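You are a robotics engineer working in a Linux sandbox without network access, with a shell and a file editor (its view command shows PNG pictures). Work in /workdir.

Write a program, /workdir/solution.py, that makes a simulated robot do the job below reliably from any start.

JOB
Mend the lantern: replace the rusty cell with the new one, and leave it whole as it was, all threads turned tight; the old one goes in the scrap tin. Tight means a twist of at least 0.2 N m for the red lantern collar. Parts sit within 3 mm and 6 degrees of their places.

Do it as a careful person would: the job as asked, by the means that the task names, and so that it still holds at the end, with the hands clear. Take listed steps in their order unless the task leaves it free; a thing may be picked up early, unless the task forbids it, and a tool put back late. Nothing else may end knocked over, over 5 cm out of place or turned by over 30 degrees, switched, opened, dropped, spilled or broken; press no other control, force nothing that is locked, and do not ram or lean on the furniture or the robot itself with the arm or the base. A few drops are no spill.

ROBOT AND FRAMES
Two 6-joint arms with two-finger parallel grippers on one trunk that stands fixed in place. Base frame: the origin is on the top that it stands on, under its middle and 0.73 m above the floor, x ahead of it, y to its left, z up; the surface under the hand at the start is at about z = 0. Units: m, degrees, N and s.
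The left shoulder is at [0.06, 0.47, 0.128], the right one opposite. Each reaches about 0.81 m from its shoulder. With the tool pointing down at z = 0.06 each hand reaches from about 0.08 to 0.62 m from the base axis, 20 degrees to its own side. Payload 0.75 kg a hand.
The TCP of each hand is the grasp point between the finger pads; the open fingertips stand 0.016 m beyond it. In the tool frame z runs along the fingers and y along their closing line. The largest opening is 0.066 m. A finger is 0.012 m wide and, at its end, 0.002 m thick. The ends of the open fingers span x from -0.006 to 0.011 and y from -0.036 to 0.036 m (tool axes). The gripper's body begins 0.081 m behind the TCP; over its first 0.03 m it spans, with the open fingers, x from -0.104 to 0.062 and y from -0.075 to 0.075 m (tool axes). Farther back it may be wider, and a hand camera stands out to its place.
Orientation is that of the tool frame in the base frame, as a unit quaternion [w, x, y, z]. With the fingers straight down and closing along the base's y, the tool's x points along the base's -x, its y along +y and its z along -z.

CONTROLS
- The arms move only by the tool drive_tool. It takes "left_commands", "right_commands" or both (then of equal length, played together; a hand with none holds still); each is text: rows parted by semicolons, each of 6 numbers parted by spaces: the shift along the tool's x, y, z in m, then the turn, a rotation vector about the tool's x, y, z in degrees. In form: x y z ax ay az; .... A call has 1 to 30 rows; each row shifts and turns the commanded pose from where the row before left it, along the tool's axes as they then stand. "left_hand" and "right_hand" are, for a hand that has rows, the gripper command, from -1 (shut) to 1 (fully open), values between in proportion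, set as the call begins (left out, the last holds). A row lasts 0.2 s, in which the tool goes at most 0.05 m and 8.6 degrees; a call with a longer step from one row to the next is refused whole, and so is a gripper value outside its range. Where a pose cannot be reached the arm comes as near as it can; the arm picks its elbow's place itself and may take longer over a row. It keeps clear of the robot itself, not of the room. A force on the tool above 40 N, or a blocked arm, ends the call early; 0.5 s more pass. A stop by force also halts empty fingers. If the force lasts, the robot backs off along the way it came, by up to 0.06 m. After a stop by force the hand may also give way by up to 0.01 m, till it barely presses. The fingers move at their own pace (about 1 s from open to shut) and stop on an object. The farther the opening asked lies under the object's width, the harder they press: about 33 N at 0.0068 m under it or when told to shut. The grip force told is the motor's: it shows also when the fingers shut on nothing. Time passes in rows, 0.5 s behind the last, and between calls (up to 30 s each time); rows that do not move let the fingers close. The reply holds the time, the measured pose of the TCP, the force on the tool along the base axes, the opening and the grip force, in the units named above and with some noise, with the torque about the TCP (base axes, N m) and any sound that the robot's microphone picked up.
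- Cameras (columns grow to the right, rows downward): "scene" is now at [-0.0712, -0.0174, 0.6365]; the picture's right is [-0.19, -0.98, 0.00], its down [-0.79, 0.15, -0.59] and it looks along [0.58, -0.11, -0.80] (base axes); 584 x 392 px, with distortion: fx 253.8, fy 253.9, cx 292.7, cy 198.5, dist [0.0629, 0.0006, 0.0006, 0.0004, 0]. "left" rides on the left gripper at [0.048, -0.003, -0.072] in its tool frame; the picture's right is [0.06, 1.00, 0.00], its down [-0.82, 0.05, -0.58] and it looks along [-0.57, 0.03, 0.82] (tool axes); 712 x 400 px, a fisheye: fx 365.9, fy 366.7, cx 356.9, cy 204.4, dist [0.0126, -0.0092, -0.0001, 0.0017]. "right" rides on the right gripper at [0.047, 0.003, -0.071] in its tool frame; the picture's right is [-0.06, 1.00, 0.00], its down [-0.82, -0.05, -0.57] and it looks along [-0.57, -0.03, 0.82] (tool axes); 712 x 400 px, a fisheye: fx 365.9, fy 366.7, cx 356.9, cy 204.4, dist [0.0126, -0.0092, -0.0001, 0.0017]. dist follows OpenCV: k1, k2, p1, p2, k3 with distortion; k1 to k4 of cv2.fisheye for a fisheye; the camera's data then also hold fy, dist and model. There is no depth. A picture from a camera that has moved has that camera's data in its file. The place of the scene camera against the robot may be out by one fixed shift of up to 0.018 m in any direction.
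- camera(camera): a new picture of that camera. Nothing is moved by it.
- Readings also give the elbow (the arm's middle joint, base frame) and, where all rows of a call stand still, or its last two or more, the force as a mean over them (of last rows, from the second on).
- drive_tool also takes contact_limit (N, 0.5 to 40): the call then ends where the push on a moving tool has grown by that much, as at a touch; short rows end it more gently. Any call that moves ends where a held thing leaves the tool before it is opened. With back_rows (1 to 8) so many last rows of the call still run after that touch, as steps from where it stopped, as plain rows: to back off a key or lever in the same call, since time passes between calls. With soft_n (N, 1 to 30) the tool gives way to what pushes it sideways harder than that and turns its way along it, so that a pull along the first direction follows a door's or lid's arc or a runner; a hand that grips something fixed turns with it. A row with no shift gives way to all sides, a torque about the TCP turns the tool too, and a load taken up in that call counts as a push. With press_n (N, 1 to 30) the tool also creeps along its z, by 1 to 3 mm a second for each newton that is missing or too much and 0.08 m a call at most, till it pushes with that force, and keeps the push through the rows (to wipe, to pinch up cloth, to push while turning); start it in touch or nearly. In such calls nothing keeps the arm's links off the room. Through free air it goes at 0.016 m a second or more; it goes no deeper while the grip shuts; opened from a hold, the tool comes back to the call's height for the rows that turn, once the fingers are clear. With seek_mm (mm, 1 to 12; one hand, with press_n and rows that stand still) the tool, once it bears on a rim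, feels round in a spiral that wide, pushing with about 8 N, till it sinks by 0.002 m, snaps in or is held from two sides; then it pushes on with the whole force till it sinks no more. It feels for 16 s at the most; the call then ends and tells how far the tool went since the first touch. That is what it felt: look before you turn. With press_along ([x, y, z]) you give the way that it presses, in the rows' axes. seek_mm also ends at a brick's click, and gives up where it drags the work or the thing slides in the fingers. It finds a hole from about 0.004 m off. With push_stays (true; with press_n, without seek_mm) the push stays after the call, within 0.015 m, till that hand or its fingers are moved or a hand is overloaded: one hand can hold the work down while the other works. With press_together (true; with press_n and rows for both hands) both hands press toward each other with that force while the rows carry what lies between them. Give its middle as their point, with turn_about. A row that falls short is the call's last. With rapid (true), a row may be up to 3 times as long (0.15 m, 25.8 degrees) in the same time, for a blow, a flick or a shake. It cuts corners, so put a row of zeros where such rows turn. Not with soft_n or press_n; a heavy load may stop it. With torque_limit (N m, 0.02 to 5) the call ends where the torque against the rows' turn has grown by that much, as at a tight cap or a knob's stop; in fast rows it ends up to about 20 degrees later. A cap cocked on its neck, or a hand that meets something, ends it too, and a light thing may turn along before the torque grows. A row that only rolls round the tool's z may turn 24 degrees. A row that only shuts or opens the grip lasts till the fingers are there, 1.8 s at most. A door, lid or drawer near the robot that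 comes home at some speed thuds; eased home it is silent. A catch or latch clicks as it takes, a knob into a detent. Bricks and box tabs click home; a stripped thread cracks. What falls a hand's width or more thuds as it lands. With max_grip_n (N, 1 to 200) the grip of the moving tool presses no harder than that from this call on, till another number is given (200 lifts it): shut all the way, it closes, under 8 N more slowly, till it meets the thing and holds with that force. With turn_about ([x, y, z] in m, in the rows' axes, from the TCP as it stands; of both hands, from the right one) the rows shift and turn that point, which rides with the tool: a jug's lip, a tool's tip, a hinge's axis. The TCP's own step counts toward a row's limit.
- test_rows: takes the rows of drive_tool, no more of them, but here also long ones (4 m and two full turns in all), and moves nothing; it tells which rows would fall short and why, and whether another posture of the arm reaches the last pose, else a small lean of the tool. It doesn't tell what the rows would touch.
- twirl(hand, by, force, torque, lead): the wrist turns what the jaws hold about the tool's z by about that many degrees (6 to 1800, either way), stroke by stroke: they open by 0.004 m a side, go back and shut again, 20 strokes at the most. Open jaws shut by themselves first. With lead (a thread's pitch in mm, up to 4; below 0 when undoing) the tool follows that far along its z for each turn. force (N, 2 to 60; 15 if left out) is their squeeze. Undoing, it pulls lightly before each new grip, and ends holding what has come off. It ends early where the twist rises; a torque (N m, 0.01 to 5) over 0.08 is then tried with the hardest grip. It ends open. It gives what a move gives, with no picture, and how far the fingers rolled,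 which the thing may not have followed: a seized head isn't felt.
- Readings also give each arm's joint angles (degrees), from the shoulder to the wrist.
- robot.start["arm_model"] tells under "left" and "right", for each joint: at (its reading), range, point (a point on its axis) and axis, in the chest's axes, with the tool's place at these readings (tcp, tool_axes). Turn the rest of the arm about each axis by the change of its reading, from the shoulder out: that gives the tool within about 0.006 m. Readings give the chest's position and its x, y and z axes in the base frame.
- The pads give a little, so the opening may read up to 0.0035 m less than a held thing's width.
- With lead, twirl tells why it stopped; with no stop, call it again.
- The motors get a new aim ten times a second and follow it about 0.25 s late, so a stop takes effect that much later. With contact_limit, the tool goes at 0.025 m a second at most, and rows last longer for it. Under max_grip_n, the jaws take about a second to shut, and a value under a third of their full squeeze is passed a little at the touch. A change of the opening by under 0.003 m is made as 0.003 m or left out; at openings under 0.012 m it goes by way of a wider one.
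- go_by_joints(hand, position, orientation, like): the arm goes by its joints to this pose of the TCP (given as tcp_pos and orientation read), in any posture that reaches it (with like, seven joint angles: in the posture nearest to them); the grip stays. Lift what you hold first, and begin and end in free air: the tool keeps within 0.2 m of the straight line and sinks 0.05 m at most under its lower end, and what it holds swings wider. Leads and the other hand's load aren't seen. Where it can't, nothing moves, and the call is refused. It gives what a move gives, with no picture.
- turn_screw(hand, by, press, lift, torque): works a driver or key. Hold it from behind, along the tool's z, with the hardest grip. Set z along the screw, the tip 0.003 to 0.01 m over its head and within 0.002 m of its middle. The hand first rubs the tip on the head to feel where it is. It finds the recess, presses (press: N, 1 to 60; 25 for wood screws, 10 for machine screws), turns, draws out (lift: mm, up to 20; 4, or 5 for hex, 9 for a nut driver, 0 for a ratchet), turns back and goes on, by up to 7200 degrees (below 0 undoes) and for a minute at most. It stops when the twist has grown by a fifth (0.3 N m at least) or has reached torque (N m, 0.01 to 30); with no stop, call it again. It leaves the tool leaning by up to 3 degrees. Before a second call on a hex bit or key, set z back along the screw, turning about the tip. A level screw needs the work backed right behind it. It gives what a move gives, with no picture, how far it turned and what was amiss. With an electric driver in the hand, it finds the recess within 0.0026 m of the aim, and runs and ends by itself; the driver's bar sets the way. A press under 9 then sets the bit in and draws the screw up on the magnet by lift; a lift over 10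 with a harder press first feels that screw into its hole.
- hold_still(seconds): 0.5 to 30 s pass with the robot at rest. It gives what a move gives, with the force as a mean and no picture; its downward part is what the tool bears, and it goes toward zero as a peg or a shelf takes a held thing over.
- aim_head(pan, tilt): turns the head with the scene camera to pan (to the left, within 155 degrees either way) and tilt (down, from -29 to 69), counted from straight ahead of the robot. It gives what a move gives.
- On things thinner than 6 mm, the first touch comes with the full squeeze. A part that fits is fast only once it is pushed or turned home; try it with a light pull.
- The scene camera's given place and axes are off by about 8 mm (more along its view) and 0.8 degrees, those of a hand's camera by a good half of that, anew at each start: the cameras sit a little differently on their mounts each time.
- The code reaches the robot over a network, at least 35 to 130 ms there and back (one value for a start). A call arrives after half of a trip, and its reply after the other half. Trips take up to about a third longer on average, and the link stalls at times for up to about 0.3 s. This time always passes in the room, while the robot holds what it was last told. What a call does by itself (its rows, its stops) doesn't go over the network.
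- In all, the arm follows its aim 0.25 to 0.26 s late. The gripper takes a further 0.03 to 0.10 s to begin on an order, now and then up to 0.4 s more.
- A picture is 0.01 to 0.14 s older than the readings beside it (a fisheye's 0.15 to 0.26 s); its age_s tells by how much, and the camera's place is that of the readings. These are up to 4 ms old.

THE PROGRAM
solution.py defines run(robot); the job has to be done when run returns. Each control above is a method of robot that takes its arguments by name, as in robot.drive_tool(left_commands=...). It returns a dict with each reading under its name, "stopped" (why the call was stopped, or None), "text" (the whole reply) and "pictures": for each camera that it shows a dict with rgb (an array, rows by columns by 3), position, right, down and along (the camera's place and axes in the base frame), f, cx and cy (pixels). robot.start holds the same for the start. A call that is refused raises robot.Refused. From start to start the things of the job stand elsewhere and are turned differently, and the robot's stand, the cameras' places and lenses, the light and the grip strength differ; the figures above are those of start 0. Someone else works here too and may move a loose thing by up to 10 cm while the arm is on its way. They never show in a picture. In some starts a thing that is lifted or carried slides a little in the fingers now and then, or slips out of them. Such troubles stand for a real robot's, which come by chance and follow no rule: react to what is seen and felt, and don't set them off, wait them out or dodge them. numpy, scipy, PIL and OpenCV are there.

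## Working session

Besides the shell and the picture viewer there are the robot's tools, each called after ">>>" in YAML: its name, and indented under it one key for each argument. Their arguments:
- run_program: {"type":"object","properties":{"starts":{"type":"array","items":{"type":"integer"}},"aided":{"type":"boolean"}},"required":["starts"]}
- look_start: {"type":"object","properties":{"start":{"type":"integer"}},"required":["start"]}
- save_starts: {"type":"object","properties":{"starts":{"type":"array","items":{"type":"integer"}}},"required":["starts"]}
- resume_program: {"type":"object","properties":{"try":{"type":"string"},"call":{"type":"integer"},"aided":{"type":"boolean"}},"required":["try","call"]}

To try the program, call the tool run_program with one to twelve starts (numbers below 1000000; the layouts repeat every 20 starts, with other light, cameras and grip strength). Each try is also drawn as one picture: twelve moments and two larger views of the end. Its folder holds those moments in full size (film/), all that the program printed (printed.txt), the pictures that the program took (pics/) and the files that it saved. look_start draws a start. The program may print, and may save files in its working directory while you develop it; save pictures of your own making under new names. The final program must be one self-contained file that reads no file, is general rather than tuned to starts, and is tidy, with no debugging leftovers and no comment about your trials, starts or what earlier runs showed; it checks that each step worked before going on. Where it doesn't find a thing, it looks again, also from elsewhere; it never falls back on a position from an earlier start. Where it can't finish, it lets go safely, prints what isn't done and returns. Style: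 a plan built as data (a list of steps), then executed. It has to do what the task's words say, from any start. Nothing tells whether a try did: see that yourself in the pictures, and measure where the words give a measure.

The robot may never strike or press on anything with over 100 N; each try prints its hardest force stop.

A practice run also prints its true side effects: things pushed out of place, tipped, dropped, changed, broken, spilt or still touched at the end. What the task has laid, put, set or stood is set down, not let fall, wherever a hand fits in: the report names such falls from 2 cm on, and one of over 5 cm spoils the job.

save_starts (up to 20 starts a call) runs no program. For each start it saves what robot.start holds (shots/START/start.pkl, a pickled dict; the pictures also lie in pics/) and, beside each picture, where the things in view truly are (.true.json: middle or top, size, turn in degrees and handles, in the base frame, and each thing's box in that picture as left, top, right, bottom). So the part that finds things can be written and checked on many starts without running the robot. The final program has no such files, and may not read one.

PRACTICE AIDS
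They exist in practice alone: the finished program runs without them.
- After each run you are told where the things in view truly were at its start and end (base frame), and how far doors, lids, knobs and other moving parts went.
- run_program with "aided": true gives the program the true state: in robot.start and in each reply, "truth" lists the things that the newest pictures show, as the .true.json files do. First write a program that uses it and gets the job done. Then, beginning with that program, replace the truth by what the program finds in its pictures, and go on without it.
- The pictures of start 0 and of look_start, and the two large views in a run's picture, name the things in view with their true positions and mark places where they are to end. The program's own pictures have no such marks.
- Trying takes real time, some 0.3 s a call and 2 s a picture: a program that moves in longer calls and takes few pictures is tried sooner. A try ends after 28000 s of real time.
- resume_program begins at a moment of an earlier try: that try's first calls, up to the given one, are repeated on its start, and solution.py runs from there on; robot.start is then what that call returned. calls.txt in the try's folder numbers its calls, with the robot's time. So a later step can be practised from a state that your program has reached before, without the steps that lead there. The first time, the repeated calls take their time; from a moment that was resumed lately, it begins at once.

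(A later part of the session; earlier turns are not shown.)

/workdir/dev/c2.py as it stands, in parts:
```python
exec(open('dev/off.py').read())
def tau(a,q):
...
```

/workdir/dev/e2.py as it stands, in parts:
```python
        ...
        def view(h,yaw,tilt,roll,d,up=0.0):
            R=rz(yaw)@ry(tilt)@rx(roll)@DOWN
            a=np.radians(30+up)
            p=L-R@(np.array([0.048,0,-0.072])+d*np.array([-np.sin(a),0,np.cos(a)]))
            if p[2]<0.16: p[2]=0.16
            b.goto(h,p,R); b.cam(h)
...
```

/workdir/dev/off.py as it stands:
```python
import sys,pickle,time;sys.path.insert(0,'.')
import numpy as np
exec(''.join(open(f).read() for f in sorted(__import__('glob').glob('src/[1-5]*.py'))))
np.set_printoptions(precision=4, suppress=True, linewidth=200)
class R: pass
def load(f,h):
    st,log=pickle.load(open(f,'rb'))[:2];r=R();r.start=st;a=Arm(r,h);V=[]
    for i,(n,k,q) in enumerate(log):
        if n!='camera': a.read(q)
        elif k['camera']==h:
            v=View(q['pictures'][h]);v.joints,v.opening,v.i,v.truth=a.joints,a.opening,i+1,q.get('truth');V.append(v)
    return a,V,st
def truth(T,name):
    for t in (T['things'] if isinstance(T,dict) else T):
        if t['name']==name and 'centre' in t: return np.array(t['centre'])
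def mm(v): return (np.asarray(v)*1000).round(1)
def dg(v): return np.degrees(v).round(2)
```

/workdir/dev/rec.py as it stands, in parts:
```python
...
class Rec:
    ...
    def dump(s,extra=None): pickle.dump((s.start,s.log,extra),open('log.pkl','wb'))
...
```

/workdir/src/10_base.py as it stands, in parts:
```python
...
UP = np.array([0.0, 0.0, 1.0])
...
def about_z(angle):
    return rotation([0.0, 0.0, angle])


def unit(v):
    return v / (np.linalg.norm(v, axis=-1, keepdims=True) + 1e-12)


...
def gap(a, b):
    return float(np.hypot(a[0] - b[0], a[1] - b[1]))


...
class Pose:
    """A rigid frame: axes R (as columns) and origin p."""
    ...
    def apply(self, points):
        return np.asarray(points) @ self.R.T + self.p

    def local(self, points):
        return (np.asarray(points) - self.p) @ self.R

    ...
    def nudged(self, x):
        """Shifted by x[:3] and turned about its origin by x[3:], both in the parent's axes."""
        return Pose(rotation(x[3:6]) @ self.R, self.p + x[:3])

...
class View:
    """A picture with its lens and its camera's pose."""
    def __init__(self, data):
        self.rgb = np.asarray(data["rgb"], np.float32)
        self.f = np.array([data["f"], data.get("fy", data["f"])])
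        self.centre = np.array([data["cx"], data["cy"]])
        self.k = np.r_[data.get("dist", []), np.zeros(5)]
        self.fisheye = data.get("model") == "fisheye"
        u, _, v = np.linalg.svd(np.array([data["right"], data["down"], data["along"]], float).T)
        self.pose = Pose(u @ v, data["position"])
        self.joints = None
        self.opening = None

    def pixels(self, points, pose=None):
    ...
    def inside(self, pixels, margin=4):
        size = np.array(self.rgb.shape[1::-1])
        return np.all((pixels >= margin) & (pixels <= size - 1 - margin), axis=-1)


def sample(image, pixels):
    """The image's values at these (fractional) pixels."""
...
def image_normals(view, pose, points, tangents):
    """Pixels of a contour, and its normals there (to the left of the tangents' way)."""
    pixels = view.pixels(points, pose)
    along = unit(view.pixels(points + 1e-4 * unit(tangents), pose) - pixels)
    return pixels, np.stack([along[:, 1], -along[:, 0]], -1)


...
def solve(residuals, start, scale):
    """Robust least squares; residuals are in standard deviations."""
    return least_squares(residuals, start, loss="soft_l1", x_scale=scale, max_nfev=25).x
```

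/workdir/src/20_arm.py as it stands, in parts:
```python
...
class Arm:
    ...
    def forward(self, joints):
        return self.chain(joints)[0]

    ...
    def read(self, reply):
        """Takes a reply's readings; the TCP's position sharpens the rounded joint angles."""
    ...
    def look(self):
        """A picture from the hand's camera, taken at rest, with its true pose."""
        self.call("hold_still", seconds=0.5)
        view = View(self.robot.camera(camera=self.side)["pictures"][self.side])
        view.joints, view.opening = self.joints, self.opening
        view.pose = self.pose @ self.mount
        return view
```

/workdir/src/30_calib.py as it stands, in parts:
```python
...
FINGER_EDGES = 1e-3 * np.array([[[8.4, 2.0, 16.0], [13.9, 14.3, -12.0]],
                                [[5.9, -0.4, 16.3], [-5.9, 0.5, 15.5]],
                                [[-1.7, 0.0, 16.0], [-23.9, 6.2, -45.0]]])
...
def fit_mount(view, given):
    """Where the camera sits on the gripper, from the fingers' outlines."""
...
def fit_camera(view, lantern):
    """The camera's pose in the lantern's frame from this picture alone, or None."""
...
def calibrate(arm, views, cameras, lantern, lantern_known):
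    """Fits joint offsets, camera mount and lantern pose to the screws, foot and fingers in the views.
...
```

View /workdir/dev/m2.png

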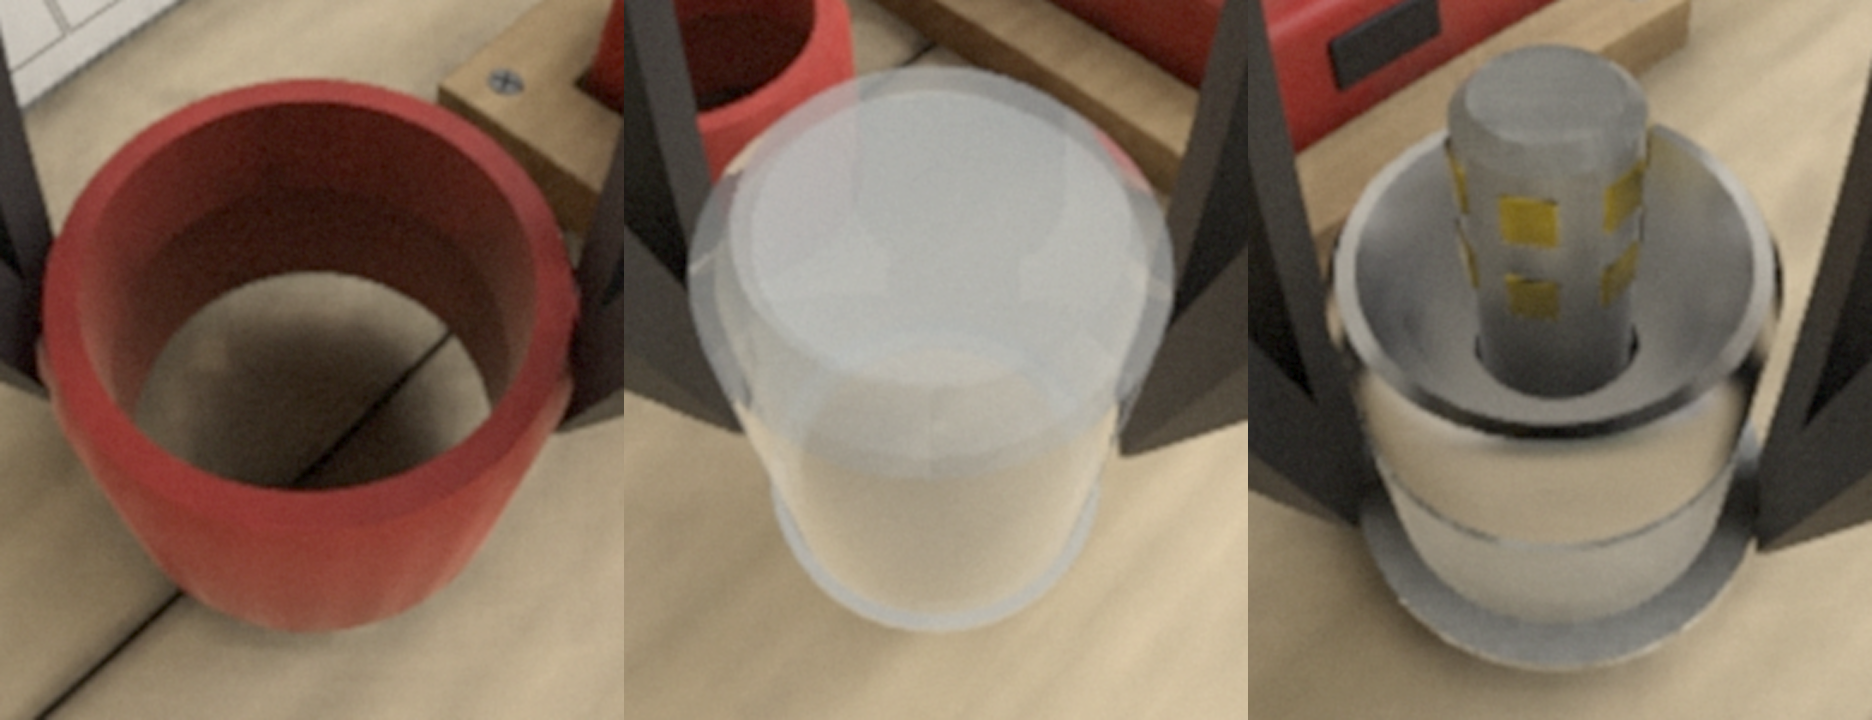

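```bash
cd /workdir; cat > src/40_shapes.py <<'E'


# ---------------------------------------------------------------- round parts

NEAR, FAR, ROUND = (0, 62), (118, 180), (0, 180)


class Shape:
    """A round part, measured in mm from the middle of its underside.

    rings: (radius, height, arc) of its visible circles; an arc is counted from the side that faces the eye.
    sides: (radius, from, to) of the walls whose outline shows."""

    def __init__(self, radius, height, colour, rings, sides):
        self.radius, self.height, self.colour = radius * 1e-3, height * 1e-3, colour
        self.rings, self.sides = rings, sides

    def outline(self, eye):
        """Points and tangents of the lines seen from the eye, in the part's own frame."""
        points, tangents = [], []
        for radius, z, (first, last) in self.rings:
            count = max(2, int((last - first) * radius ** 0.5 / 36))
            half = np.radians(first + (last - first) * (np.arange(count) + 0.5) / count)
            angle = np.r_[half, -half]
            points.append(np.c_[radius * np.cos(angle), radius * np.sin(angle), 0 * angle + z])
            tangents.append(np.c_[-np.sin(angle), np.cos(angle), 0 * angle])
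        for radius, low, high in self.sides:
            x = radius * min(0.95, 1e-3 * radius / np.hypot(*eye[:2]))
            z = np.arange(low, high, 4.0)
            for y in np.array([1, -1]) * np.sqrt(radius ** 2 - x ** 2):
                points.append(np.c_[0 * z + x, 0 * z + y, z])
                tangents.append(np.tile(UP, (len(z), 1)))
        facing = about_z(np.arctan2(eye[1], eye[0])).T
        return 1e-3 * np.vstack(points) @ facing, np.vstack(tangents) @ facing


def edge_tensor(view, blur):
    """Per pixel, the products of the colour gradients (xx, xy, yy)."""
    if blur not in view.tensors:
        image = cv2.GaussianBlur(np.sqrt(view.rgb + 8), (0, 0), blur)
        dy, dx = (blur * d for d in np.gradient(image, axis=(0, 1)))
        view.tensors[blur] = np.stack([(dx * dx).sum(2), (dx * dy).sum(2), (dy * dy).sum(2)], -1)
    return view.tensors[blur]


def edge_strength(view, pixels, normals, blur):
    """The gradient across and along a line with these normals."""
    xx, xy, yy = np.moveaxis(sample(edge_tensor(view, blur), pixels), -1, 0)
    x, y = normals[..., 0], normals[..., 1]
    across = np.maximum(xx * x * x + 2 * xy * x * y + yy * y * y, 0)
    return np.sqrt(across), np.sqrt(np.maximum(xx + yy - across, 0))


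def edge_merit(view, pixels, normals, blur):
    across, along = edge_strength(view, pixels, normals, blur)
    return (across - along) / (across + along + 0.25)


def nearest_edges(view, pixels, normals, reach):
    """The ridge of the gradient nearest to each pixel along its normal, and whether there is one."""
    steps = np.arange(-reach - 0.5, reach + 0.51, 0.5)
    across, along = edge_strength(view, pixels[:, None] + normals[:, None] * steps[:, None], normals[:, None], 1.0)
    before, here, after = across[:, :-2], across[:, 1:-1], across[:, 2:]
    ridge = (here >= before) & (here > after) & (here > 2 * along[:, 1:-1]) & (here > 0.06)
    merit = ridge * here ** 0.5 * np.exp(-(steps[1:-1] / reach) ** 2)
    best = np.arange(len(pixels)), merit.argmax(1)
    step = steps[1:-1][best[1]] + 0.25 * ((after - before) / np.maximum(2 * here - before - after, 1e-6))[best]
    good = ridge[best]
    return pixels + normals * (good * step)[:, None], good


def clear_of_fingers(view, points):
    """Which points the fingers do not hide from a hand's camera."""
    if view.tool is None:
        return np.ones(points.shape[:-1], bool)
    points, eye = view.tool.local(points), view.tool.local(view.pose.p)
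    hidden = np.zeros(points.shape[:-1], bool)
    for side in (1, -1):
        outer, _, inner = ((FINGER_EDGES + [0, view.opening / 2 - 0.0005, 0.0005]) * [1, side, 1]) - eye
        hidden |= (side * (points - eye) @ np.cross(*outer) < 0) & (side * (points - eye) @ np.cross(*inner) > 0) \
            & (side * points[..., 1] > view.opening / 2 + 0.002)
    return ~hidden


def fit_shape(view, shape, guess, freedoms):
    """The pose near the guess at which the shape's lines lie on edges, and the share of them that do.

    freedoms: (six-vector of shift and turn in the base's axes, span to search either way, spread)."""
    ways, spans, spreads = (np.array(column, float) for column in zip(*freedoms))

    def lines(pose):
        points, tangents = shape.outline(pose.local(view.pose.p))
        pixels, normals = image_normals(view, view.pose, pose.apply(points), tangents @ pose.R.T)
        seen = view.inside(pixels) & clear_of_fingers(view, pose.apply(points))
        return points[seen], pixels[seen], normals[seen], seen.mean()

    def posed(x):
        return guess.nudged(x @ ways)

    x = np.zeros(len(ways))
    for blur, span in ((2.5, spans), (1.2, None)):
        points, pixels, normals, share = lines(posed(x))
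        if share < 0.4:
            return guess, 0.0
        moves = np.array([view.pixels(posed(x + 1e-4 * e).apply(points)) - pixels for e in np.eye(len(x))]) / 1e-4
        pace = 1.3 * blur / np.sqrt(((moves * normals).sum(-1) ** 2).mean(1))
        counts = np.ceil(span / pace) if span is not None else np.full(len(x), 2) * (spans > 0)
        grid = np.stack(np.meshgrid(*[np.arange(-n, n + 1) * p for n, p in zip(counts, pace)]), -1).reshape(-1, len(x))
        nudges, world = grid @ ways, points @ posed(x).R.T
        trials = view.pixels(posed(x).p + world + nudges[:, None, :3] + np.cross(nudges[:, None, 3:], world))
        x = x + grid[edge_merit(view, trials, normals, blur).mean(1).argmax()]
    for reach in (3, 2, 1.5):
        points, pixels, normals, share = lines(posed(x))
        found, good = nearest_edges(view, pixels, normals, reach)

        def misses(x):
            return ((view.pixels(posed(x).apply(points)) - found) * normals).sum(1)[good]
        x = solve(lambda x: np.r_[misses(x) / 0.5, x / spreads], x, 1e-3)
    return posed(x), float((np.abs(misses(x)) < 1.0).sum() / max(len(points), 1)) * (share > 0.4)


def free(way, span, spread, turn=False):
    return (np.r_[0, 0, 0, way] if turn else np.r_[way, 0, 0, 0]), span, spread


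def upright(point):
    return Pose(np.eye(3), point)


def on_level(span):
    return [free([1, 0, 0], span, 0.02), free([0, 1, 0], span, 0.02)]


COLLAR = Shape(29, 42, "red", [(23.5, 42, ROUND), (27.5, 42, (100, 180)), (28, 0, NEAR), (25, 0, (135, 180))], [(29, 6, 26)])
GLOBE = Shape(22.5, 65, "grey", [(22.5, 62, (95, 180)), (19, 65, ROUND), (24.5, 0, NEAR), (22.5, 3, NEAR)], [(22.5, 12, 58)])
HEAD = Shape(19, 58, "grey", [(24.5, 0, NEAR), (19, 3, NEAR), (19, 26, NEAR), (17, 42, (0, 125)), (7.5, 57, (100, 180))], [(19, 8, 40), (7.5, 44, 56)])
NEW_CELL = Shape(16, 70, "blue", [(16, 66, (100, 180)), (12, 67, ROUND), (15.5, 0, NEAR)], [(16, 4, 64)])
OLD_CELL = Shape(16, 70, "rust", [(16, 66, (100, 180)), (5, 69, ROUND), (15.5, 0, NEAR)], [(16, 4, 64)])
NECK = Shape(24.5, 56, "black", [(24.5, 55.5, (100, 180)), (24.5, 36, NEAR)], [(24.5, 39, 54)])
E
python - <<'E'
s=open('/workdir/src/10_base.py').read()
s=s.replace("""        self.joints = None
        self.opening = None
""","""        self.joints = self.opening = self.tool = None
        self.tensors = {}
""")
open('/workdir/src/10_base.py','w').write(s)
s=open('/workdir/src/20_arm.py').read()
s=s.replace("""        view.joints, view.opening = self.joints, self.opening
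        view.pose = self.pose @ self.mount""","""        view.joints, view.opening, view.tool = self.joints, self.opening, self.pose
        view.pose = view.tool @ self.mount""")
open('/workdir/src/20_arm.py','w').write(s)
E
cat >> dev/off.py <<'E'
def calibrated(f,h,L,n=12):
    a,V,st=load(f,h);a.mount=fit_mount(V[0],a.given_mount);lan=Pose(np.eye(3),L);W=V[:n]
    for v in W: v.pose=a.forward(v.joints)@a.mount
    C=[fit_camera(v,lan) for v in W];W=[v for v,c in zip(W,C) if c is not None];C=[c for c in C if c is not None]
    lan=calibrate(a,W,C,lan,False)[0]
    for v in V: v.tool=a.forward(v.joints+a.offsets);v.pose=v.tool@a.mount
    return a,V,lan
def draw(v,shape,pose,S=300,text=''):
    pts,tan=shape.outline(pose.local(v.pose.p));px=v.pixels(pose.apply(pts));c=(px.max(0)+px.min(0))/2;k=S/(np.ptp(px,axis=0).max()*1.2)
    M=np.array([[-k,0,S/2+k*c[0]],[0,-k,S/2+k*c[1]]]);im=cv2.warpAffine((255*(v.rgb/255)**.75).astype(np.uint8)[...,::-1].copy(),M,(S,S),flags=cv2.INTER_CUBIC)
    for p,ok in zip(px,clear_of_fingers(v,pose.apply(pts))): cv2.circle(im,tuple(np.round((M@[*p,1])*8).astype(int)),7,(0,255,0) if ok else (255,0,255),-1,cv2.LINE_AA,3)
    cv2.putText(im,text,(3,12),0,.42,(0,255,255));return im
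def sheet(ims,cols,out='dev/m.png'):
    ims=list(ims)
    while len(ims)%cols: ims.append(ims[0]*0)
    cv2.imwrite(out,np.vstack([np.hstack(ims[i:i+cols]) for i in range(0,len(ims),cols)]))
E
cat > dev/s1.py <<'E'
exec(open('dev/off.py').read())
NAMES={'red lantern collar':('COLLAR',.021),'clear lantern globe':('GLOBE',.0325),'white light head':('HEAD',.029),'cell':('NEW_CELL',.035),'rusty cell':('OLD_CELL',.035),'red lantern foot':('NECK',.028)}
D={}
for run in ('008','013'):
    a,V,lan=calibrated(f'runs/{run}_start0/log.pkl','left',[.33,.16,0]);sh=lan.p-[.33,.16,0]
    for v in V:
        T={n:truth(v.truth,n) for n in NAMES}
        for n,(key,half) in NAMES.items():
            if T[n] is None: continue
            p=T[n]+sh-[0,0,half];inl=lambda m:T[m] is not None and gap(T[m],[.33,.16])<.01 and T[m][2]<.14
            if key=='NECK' and inl('white light head'): continue
            if key=='HEAD' and inl(n) and inl('clear lantern globe'): continue
            if key=='GLOBE' and inl(n) and inl('red lantern collar'): continue
            if key=='COLLAR' and inl(n): continue
            if key=='OLD_CELL' and inl('white light head'): continue
            held=v.opening<.06 and gap(p,v.tool.p)<.012 and abs(T[n][2]-v.tool.p[2])<.035
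            if v.opening<.06 and not held: continue
            for z in (0,.008,.056,.059):
                if abs(p[2]-z)<.0012: p[2]=z;break
            else:
                if not held: continue
            if np.linalg.norm(p-v.pose.p)>.3: continue
            D.setdefault(key,[]).append((v,p,held,f'{run}/{v.i}'))
for v in [d[0] for k in D for d in D[k]]: v.truth=None
pickle.dump({k:[(v.__dict__|{'pose':(v.pose.R,v.pose.p),'tool':(v.tool.R,v.tool.p),'rgb':v.rgb.astype(np.uint8)},p,h,n) for v,p,h,n in D[k]] for k in D},open('dev/D.pkl','wb'))
print({k:len(D[k]) for k in D})
E
cat > dev/s2.py <<'E'
exec(open('dev/off.py').read())
D=pickle.load(open('dev/D.pkl','rb'))
def mk(d):
    v=View.__new__(View);v.__dict__=dict(d,tensors={});v.pose=Pose(*d['pose']);v.tool=Pose(*d['tool']);v.rgb=d['rgb'].astype(np.float32);return v
key=sys.argv[1];shape=globals()[key];items=[]
for d,p,held,name in D[key]:
    v=mk(d);t=v.tool.R
    fr=on_level(.006) if not held else [free(t[:,0],.004,.005),free(t[:,1],.001,.001),free(t[:,2],.002,.001),free(t[:,1],0,.01,True),free(t[:,0],0,.01,True)]
    pose,sc=fit_shape(v,shape,upright(p),fr)
    if sc>0: items.append([v,pose,fr,sc,name,p])
def setdims(x):
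    n=len(shape.rings);shape.rings=[(x[2*i],x[2*i+1],r[2]) for i,r in enumerate(shape.rings)];shape.sides=[(x[2*n+i],*s[1:]) for i,s in enumerate(shape.sides)]
x0=np.array([c for r in shape.rings for c in r[:2]]+[s[0] for s in shape.sides],float);x=x0.copy()
cnt=lambda:[len(Shape(1,1,'',[r],[]).outline(np.array([1.,0,1]))[0]) for r in shape.rings]+[len(Shape(1,1,'',[],[s]).outline(np.array([1.,0,1]))[0]) for s in shape.sides]
if len(sys.argv)>2:
  for reach in (5,4,4,3,3,2,2,2):
    H=np.eye(len(x))/1.**2;b=(x0-x)/1.**2;grp=np.repeat(np.arange(len(cnt())),cnt());st=[]
    for it in items:
        v,pose,fr,sc,name,p=it
        if sc<np.median([i[3] for i in items])*.7: continue
        eye=pose.local(v.pose.p);pts,tan=shape.outline(eye);px,nr=image_normals(v,v.pose,pose.apply(pts),tan@pose.R.T);f,g=nearest_edges(v,px,nr,reach);vis=v.inside(px)&clear_of_fingers(v,pose.apply(pts));g&=vis
        r=((f-px)*nr).sum(1);w=g/(1+(r/(.4*reach))**2)**2/4;st.append([[vis[grp==k].sum(),(g&(abs(r)<1))[grp==k].sum()] for k in range(grp.max()+1)])
        d=lambda q:((v.pixels(q)-px)*nr).sum(1)/.01
        dr=d(pose.apply(pts+1e-5*unit(pts*[1,1,0])));dz=d(pose.apply(pts+[0,0,1e-5]));n=len(shape.rings)
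        A=np.array([c*(grp==k) for k in range(n) for c in (dr,dz)]+[dr*(grp==k) for k in range(n,grp.max()+1)]).T
        B=np.array([d(pose.nudged(q[0]*1e-5).apply(pts)) for q in fr]).T;Hb=B.T@(B*w[:,None])+np.diag([1/(q[2]*1000)**2 for q in fr]);K=(A*w[:,None]).T@B@np.linalg.inv(Hb)
        H+=(A*w[:,None]).T@A-K@(B*w[:,None]).T@A;b+=A.T@(w*r)-K@B.T@(w*r)
    x+=np.linalg.solve(H,b);setdims(x)
    for it in items: it[1],it[3]=fit_shape(it[0],shape,upright(it[5]),it[2])
  st=np.sum(st,0);print([(round(r,1),round(z,1),a) for r,z,a in np.array(shape.rings,object)],np.round(shape.sides,1).tolist(),(st[:,1]/st[:,0]).round(2))
items=items[::int(np.ceil(len(items)/24))]
sheet([draw(v,shape,pose,300,'%s %.2f %s'%(name,sc,mm(pose.p-p))) for v,pose,fr,sc,name,p in items],6)
E
time python dev/s1.py; time python dev/s2.py COLLAR fit
```

```text
{'NEW_CELL': 19, 'COLLAR': 35, 'GLOBE': 52, 'HEAD': 38, 'OLD_CELL': 10, 'NECK': 9}
[(np.float64(22.9), np.float64(42.2), (0, 180)), (np.float64(26.8), np.float64(41.9), (100, 180)), (np.float64(28.6), np.float64(0.2), (0, 62)), (np.float64(25.7), np.float64(0.9), (135, 180))] [[28.5, 6.0, 26.0]] [0.98 0.87 0.9  0.83 0.81]
real	0m6.574s
user	0m6.208s
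sys	0m1.056s

real	0m6.224s
user	0m5.149s
sys	0m0.830s
```

View /workdir/dev/m.png

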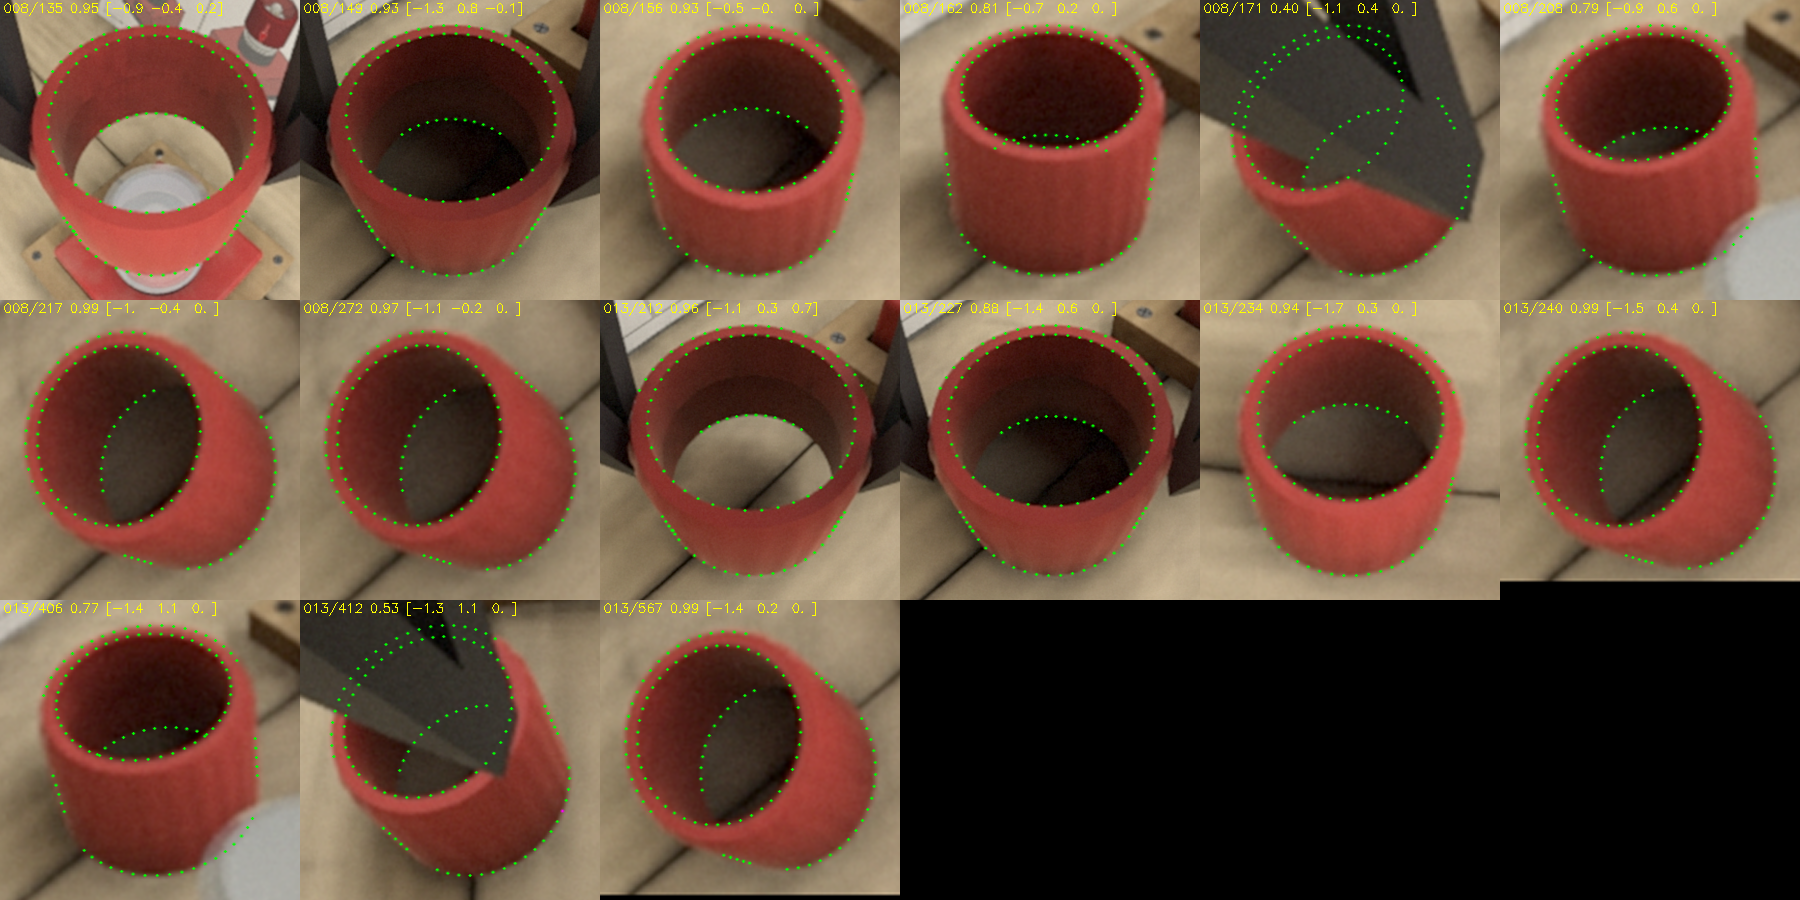

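```bash
cd /workdir; ls; ls src dev runs; wc -l src/*.py dev/*.py
```

```text
dev
pics
runs
shots
solution.py
src
start0
dev:
D.pkl
F.pkl
G.pkl
a3.py
ba1.py
ba2.py
c1.py
c2.py
crop.py
d1.pkl
d2.pkl
e1.py
e2.py
e3.py
e4.py
e5.py
e6.py
e7.py
e8.py
fing.py
fit1.py
fr.py
fr2.py
geo.py
k1.py
k2.py
kin.py
lib0.py
m.png
m2.png
mont.py
off.py
ortho.png
plot.py
rec.py
s1.py
s2.py
scene0.png
scene1.png
t1.py
tab.py
tex.py

runs:
002_start0
003_start0
003_start6
003_start8
004_start0
004_start6
005_start0
005_start6
005_start8
006_start0
007_start0
008_start0
009_start0
009_start8
010_start0
010_start8
011_start0
012_start0
013_start0
014_start6
014_start8

src:
10_base.py
20_arm.py
30_calib.py
40_shapes.py
  185 src/10_base.py
  167 src/20_arm.py
  182 src/30_calib.py
  139 src/40_shapes.py
   19 dev/a3.py
   18 dev/ba1.py
   25 dev/ba2.py
   28 dev/c1.py
   32 dev/c2.py
   11 dev/crop.py
   19 dev/e1.py
   31 dev/e2.py
   27 dev/e3.py
   40 dev/e4.py
   37 dev/e5.py
   44 dev/e6.py
   24 dev/e7.py
   85 dev/e8.py
   76 dev/fing.py
  115 dev/fit1.py
   17 dev/fr.py
   29 dev/fr2.py
   36 dev/geo.py
   34 dev/k1.py
   35 dev/k2.py
   13 dev/kin.py
   39 dev/lib0.py
   12 dev/mont.py
   33 dev/off.py
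    7 dev/plot.py
   22 dev/rec.py
   26 dev/s1.py
   32 dev/s2.py
   16 dev/t1.py
   13 dev/tab.py
   55 dev/tex.py
 1723 total
```

```bash
cd /workdir; cat src/10_base.py src/20_arm.py
```

```text
import cv2
import numpy as np
from scipy.optimize import least_squares
from scipy.spatial.transform import Rotation

UP = np.array([0.0, 0.0, 1.0])
TOOL_DOWN = np.diag([-1.0, 1.0, -1.0])
MAX_OPENING = 0.066


class Trouble(Exception):
    """A step cannot be finished."""


# ---------------------------------------------------------------- geometry

def rotation(vector):
    return cv2.Rodrigues(np.asarray(vector, float))[0]


def rotation_vector(matrix):
    return Rotation.from_matrix(matrix).as_rotvec()


def about_z(angle):
    return rotation([0.0, 0.0, angle])


def unit(v):
    return v / (np.linalg.norm(v, axis=-1, keepdims=True) + 1e-12)


def at_height(point, z):
    return np.array([point[0], point[1], z])


def gap(a, b):
    return float(np.hypot(a[0] - b[0], a[1] - b[1]))


def bearing(a, b):
    return float(np.arctan2(b[1] - a[1], b[0] - a[0]))


def wrapped(angle, period=2 * np.pi):
    return (angle + period / 2) % period - period / 2


class Pose:
    """A rigid frame: axes R (as columns) and origin p."""

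    def __init__(self, R, p):
        self.R, self.p = np.asarray(R, float), np.asarray(p, float)

    def __matmul__(self, other):
        return Pose(self.R @ other.R, self.R @ other.p + self.p)

    def inverse(self):
        return Pose(self.R.T, -self.R.T @ self.p)

    def apply(self, points):
        return np.asarray(points) @ self.R.T + self.p

    def local(self, points):
        return (np.asarray(points) - self.p) @ self.R

    def shifted(self, shift):
        return Pose(self.R, self.p + shift)

    def nudged(self, x):
        """Shifted by x[:3] and turned about its origin by x[3:], both in the parent's axes."""
        return Pose(rotation(x[3:6]) @ self.R, self.p + x[:3])

    def error_to(self, other):
        return np.r_[other.p - self.p, rotation_vector(other.R @ self.R.T)]


def hand_pose(point, yaw, lean=0.0, roll=0.0):
    """Fingers down, the camera looking towards yaw, the fingertips leaning that way by lean."""
    return Pose(about_z(yaw) @ rotation([0, -lean, 0]) @ rotation([roll, 0, 0]) @ TOOL_DOWN, point)


def yaw_of(pose):
    return float(np.arctan2(-pose.R[0, 1], pose.R[1, 1]))


# ---------------------------------------------------------------- pictures

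class View:
    """A picture with its lens and its camera's pose."""

    def __init__(self, data):
        self.rgb = np.asarray(data["rgb"], np.float32)
        self.f = np.array([data["f"], data.get("fy", data["f"])])
        self.centre = np.array([data["cx"], data["cy"]])
        self.k = np.r_[data.get("dist", []), np.zeros(5)]
        self.fisheye = data.get("model") == "fisheye"
        u, _, v = np.linalg.svd(np.array([data["right"], data["down"], data["along"]], float).T)
        self.pose = Pose(u @ v, data["position"])
        self.joints = self.opening = self.tool = None
        self.tensors = {}

    def pixels(self, points, pose=None):
        x, y, z = np.moveaxis((pose or self.pose).local(points), -1, 0)
        k = self.k
        if self.fisheye:
            r = np.hypot(x, y) + 1e-12
            t = np.arctan2(r, z)
            s = np.minimum(t * t, 2.5)
            scale = t * (1 + s * (k[0] + s * (k[1] + s * (k[2] + s * k[3])))) / r
        else:
            z = np.maximum(z, 1e-3)
            s = (x * x + y * y) / (z * z)
            scale = (1 + s * (k[0] + s * k[1])) / z
        return np.stack([x * scale, y * scale], -1) * self.f + self.centre

    def rays(self, pixels):
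        q = (np.asarray(pixels, float) - self.centre) / self.f
        d = np.linalg.norm(q, axis=-1, keepdims=True) + 1e-12
        t, k = d, self.k
        for _ in range(8):
            s = t * t
            t = d / (1 + s * (k[0] + s * (k[1] + self.fisheye * s * (k[2] + s * k[3]))))
        t = t if self.fisheye else np.arctan(t)
        return np.concatenate([q / d * np.sin(t), np.cos(t)], -1) @ self.pose.R.T

    def on_plane(self, pixels, z):
        rays = self.rays(pixels)
        return self.pose.p + rays * (z - self.pose.p[2]) / np.minimum(rays[..., 2:], -1e-3)

    def inside(self, pixels, margin=4):
        size = np.array(self.rgb.shape[1::-1])
        return np.all((pixels >= margin) & (pixels <= size - 1 - margin), axis=-1)


def sample(image, pixels):
    """The image's values at these (fractional) pixels."""
    flat = np.asarray(pixels, np.float32).reshape(-1, 2)
    count = len(flat)
    flat = np.concatenate([flat, np.zeros((1024 - count % 1024, 2), np.float32)]).reshape(-1, 1024, 2)
    values = cv2.remap(image, flat, None, cv2.INTER_LINEAR, borderMode=cv2.BORDER_REPLICATE)
    return values.reshape(-1, *image.shape[2:])[:count].reshape(*np.shape(pixels)[:-1], *image.shape[2:])


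def redness(rgb):
    return (rgb[..., 0] - rgb[..., 1]) / (rgb.sum(-1) + 30)


def blueness(rgb):
    return (rgb[..., 2] - rgb[..., 0]) / (rgb.sum(-1) + 30)


def ramp(value, low, high):
    return np.clip((value - low) / (high - low), 0, 1)


def image_normals(view, pose, points, tangents):
    """Pixels of a contour, and its normals there (to the left of the tangents' way)."""
    pixels = view.pixels(points, pose)
    along = unit(view.pixels(points + 1e-4 * unit(tangents), pose) - pixels)
    return pixels, np.stack([along[:, 1], -along[:, 0]], -1)


def find_edges(view, pixels, normals, reach, rate):
    """Seeks along each normal the step that rate(inner colour, outer colour) likes best."""
    steps = np.arange(-reach - 2, reach + 2.01, 0.5)
    profile = sample(view.rgb, pixels[:, None] + normals[:, None] * steps[:, None])
    slope = np.linalg.norm(profile[:, 6:-2] - profile[:, 2:-6], axis=-1)
    steps = steps[4:-4]
    merit = rate(profile[:, :-8], profile[:, 8:]) * np.sqrt(slope) * np.exp(-0.5 * (steps / (reach + 1)) ** 2)
    found = pixels + normals * steps[merit.argmax(1), None]
    fine = np.arange(-2.5, 2.51, 0.5)
    for _ in range(2):
        profile = sample(view.rgb, found[:, None] + normals[:, None] * fine[:, None])
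        profile = profile - profile[:, :1]
        rise = profile[:, -1:]
        share = np.clip((profile * rise).sum(-1) / ((rise * rise).sum(-1) + 1), 0, 1)
        found = found + normals * (2.5 - 0.25 * (share[:, 1:] + share[:, :-1]).sum(1))[:, None]
    return found, (merit.max(1) > 1.0) & view.inside(found)


def solve(residuals, start, scale):
    """Robust least squares; residuals are in standard deviations."""
    return least_squares(residuals, start, loss="soft_l1", x_scale=scale, max_nfev=25).x


# ---------------------------------------------------------------- arms

JOINTS = [0, 1, 3, 4, 5, 6]
OFFSET_SPREAD = np.radians([1.0, 0.8, 0.8, 2.0, 2.0, 2.0])
FRICTION_BAND = np.radians([0.08, 0.6, 0.35, 0.08, 0.15, 0.1])


class Arm:
    """One arm: its kinematics, its calibration, and motion that allows for joint friction."""

    def __init__(self, robot, side):
        self.robot, self.side = robot, side
        start = robot.start
        model, chest = start["arm_model"][side], np.array(start["chest position"])
        self.home_joints = np.radians(model["at"])[JOINTS]
        self.limits = np.radians(model["range"])[JOINTS]
        self.pivots = np.array(model["point"])[JOINTS] + chest
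        self.axes = unit(np.array(model["axis"])[JOINTS])
        u, _, v = np.linalg.svd(np.array(model["tool_axes"]).T)
        self.home = Pose(u @ v, np.array(model["tcp"]) + chest)
        self.shoulder = self.pivots[1]
        self.offsets = np.zeros(6)
        self.band = FRICTION_BAND.copy()
        self.slack = np.zeros(6)
        self.read(start)
        self.given_mount = self.pose.inverse() @ View(start["pictures"][side]).pose
        self.mount = self.given_mount
        self.command = self.joints.copy()

    def chain(self, joints):
        """The tool's pose and the Jacobian at these joint angles."""
        R, t, pivots, axes = np.eye(3), np.zeros(3), [], []
        for pivot, axis, angle in zip(self.pivots, self.axes, joints - self.home_joints):
            pivots.append(R @ pivot + t)
            axes.append(R @ axis)
            turn = rotation(axis * angle)
            t, R = t + R @ (pivot - turn @ pivot), R @ turn
        pose = Pose(R, t) @ self.home
        return pose, np.vstack([np.cross(axes, pose.p - np.array(pivots)).T, np.array(axes).T])

    def forward(self, joints):
        return self.chain(joints)[0]

    def inverse(self, pose, seed):
        """Joint readings at which the tool truly has this pose, or None."""
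        joints = seed + self.offsets
        for _ in range(40):
            now, jacobian = self.chain(joints)
            error = now.error_to(pose)
            if np.abs(error).max() < 1e-5:
                joints = joints - self.offsets
                within = (joints > self.limits[:, 0] + 0.04) & (joints < self.limits[:, 1] - 0.04)
                return joints if within.all() else None
            step = np.linalg.solve(jacobian.T @ jacobian + 1e-6 * np.eye(6), jacobian.T @ error)
            joints = joints + step * min(1.0, 0.4 / np.abs(step).max())
        return None

    def reaches(self, pose):
        """Whether the pose lies well within reach, in the usual elbow-up posture."""
        heading = bearing(self.shoulder, pose.p)
        seed = self.home_joints.copy()
        seed[1:5] = np.radians([10, 80, 0, 90])
        for joint, wanted in ((0, heading), (5, yaw_of(pose))):
            now, jacobian = self.chain(seed)
            has = bearing(self.shoulder, now.p) if joint == 0 else yaw_of(now)
            seed[joint] += wrapped(wanted - has) * np.sign(jacobian[5, joint])
        seed[5] = wrapped(seed[5])
        joints = self.inverse(pose, seed)
        return joints is not None and joints[2] > np.radians(20)

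    @property
    def pose(self):
        """The tool's true pose."""
        return self.forward(self.joints + self.offsets)

    def read(self, reply):
        """Takes a reply's readings; the TCP's position sharpens the rounded joint angles."""
        side = self.side
        joints = np.radians(reply[side + "_joint angles"])[JOINTS]
        pose, jacobian = self.chain(joints)
        lever = jacobian[:3]
        miss = np.array(reply[side + "_tcp_pos"]) - pose.p
        self.joints = joints + lever.T @ np.linalg.solve(lever @ lever.T + 0.06 * np.eye(3), miss)
        self.opening = reply[side + "_gripper_width"]
        self.squeeze = reply[side + "_gripper_force"]
        self.force = np.array(reply[side + "_force"])
        self.moment = np.array(reply[side + "_moment"])
        self.reply = reply

    def call(self, control, **arguments):
        self.read(getattr(self.robot, control)(**arguments))
        return self.reply

    def send(self, commands, opening=None, **options):
        """Drives the commanded pose through these joint angles, one row each."""
        if opening is not None:
            options[self.side + "_hand"] = float(np.clip(2 * opening / MAX_OPENING - 1, -1, 1))
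        poses = [self.forward(joints) for joints in [self.command, *commands]]
        steps = [a.inverse() @ b for a, b in zip(poses, poses[1:])]
        rows = [" ".join(f"{v:.5f}" for v in np.r_[s.p, np.degrees(rotation_vector(s.R))]) for s in steps]
        reply = self.call("drive_tool", **{self.side + "_commands": ";".join(rows)}, **options)
        self.command = commands[-1]
        if reply["stopped"]:
            self.forget_command()
        return reply

    def forget_command(self):
        self.command, self.slack = self.joints.copy(), np.zeros(6)

    def path(self, goal, stride, swing=0.11):
        """Joint readings along the straight way to the goal."""
        start = self.pose
        error = start.error_to(goal)
        count = int(max(1, np.ceil(np.linalg.norm(error[:3]) / stride), np.ceil(np.linalg.norm(error[3:]) / swing)))
        joints, way = self.joints, []
        for i in range(1, count + 1):
            joints = self.inverse(start.nudged(error * i / count), joints)
            if joints is None:
                raise Trouble(f"the {self.side} arm cannot reach {goal.p.round(3)}")
            way.append(joints)
        return way

    def follow(self, way, **options):
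        """Runs along a path in free air, leading each joint by its friction band."""
        for first in range(0, len(way), 28):
            before, command, slack = self.joints, self.command, self.slack
            rest = command - before - slack
            commands, last, lead = [], before, slack
            for joints in way[first:first + 28]:
                step = joints - last
                lead = np.where(np.abs(step) > 5e-4, 0.85 * self.band * np.sign(step), 0.8 * lead)
                if not commands and len(way) > 1:
                    commands.append(last + rest + lead)
                commands.append(joints + rest + lead)
                last = joints
            reply = self.send(commands, **options)
            if reply["stopped"]:
                return reply
            moved = self.joints - before
            slack = np.clip(self.command - self.joints - rest, -self.band, self.band)
            sliding = (moved * lead > 0) & (np.abs(moved) > 2e-3) & (np.abs(step) > 5e-4)
            self.slack = np.where(sliding, 0.85 * self.band * np.sign(moved), slack)
        return reply

    def move(self, goal, stride=0.03, within=None, **options):
        """Goes straight to a true pose; with within (m), corrects until it is that near."""
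        for _ in range(8):
            reply = self.follow(self.path(goal, stride), **options)
            if reply["stopped"]:
                raise Trouble(f"the {self.side} arm was stopped: {reply['stopped']}")
            error = self.pose.error_to(goal)
            if within is None or np.linalg.norm(error * [1, 1, 0.5, 0.06, 0.06, 0.02]) < within:
                break
            options = {}

    def set_opening(self, opening, **options):
        self.send([self.command] * 3, opening=opening, **options)

    def look(self):
        """A picture from the hand's camera, taken at rest, with its true pose."""
        self.call("hold_still", seconds=0.5)
        view = View(self.robot.camera(camera=self.side)["pictures"][self.side])
        view.joints, view.opening, view.tool = self.joints, self.opening, self.pose
        view.pose = view.tool @ self.mount
        return view
```

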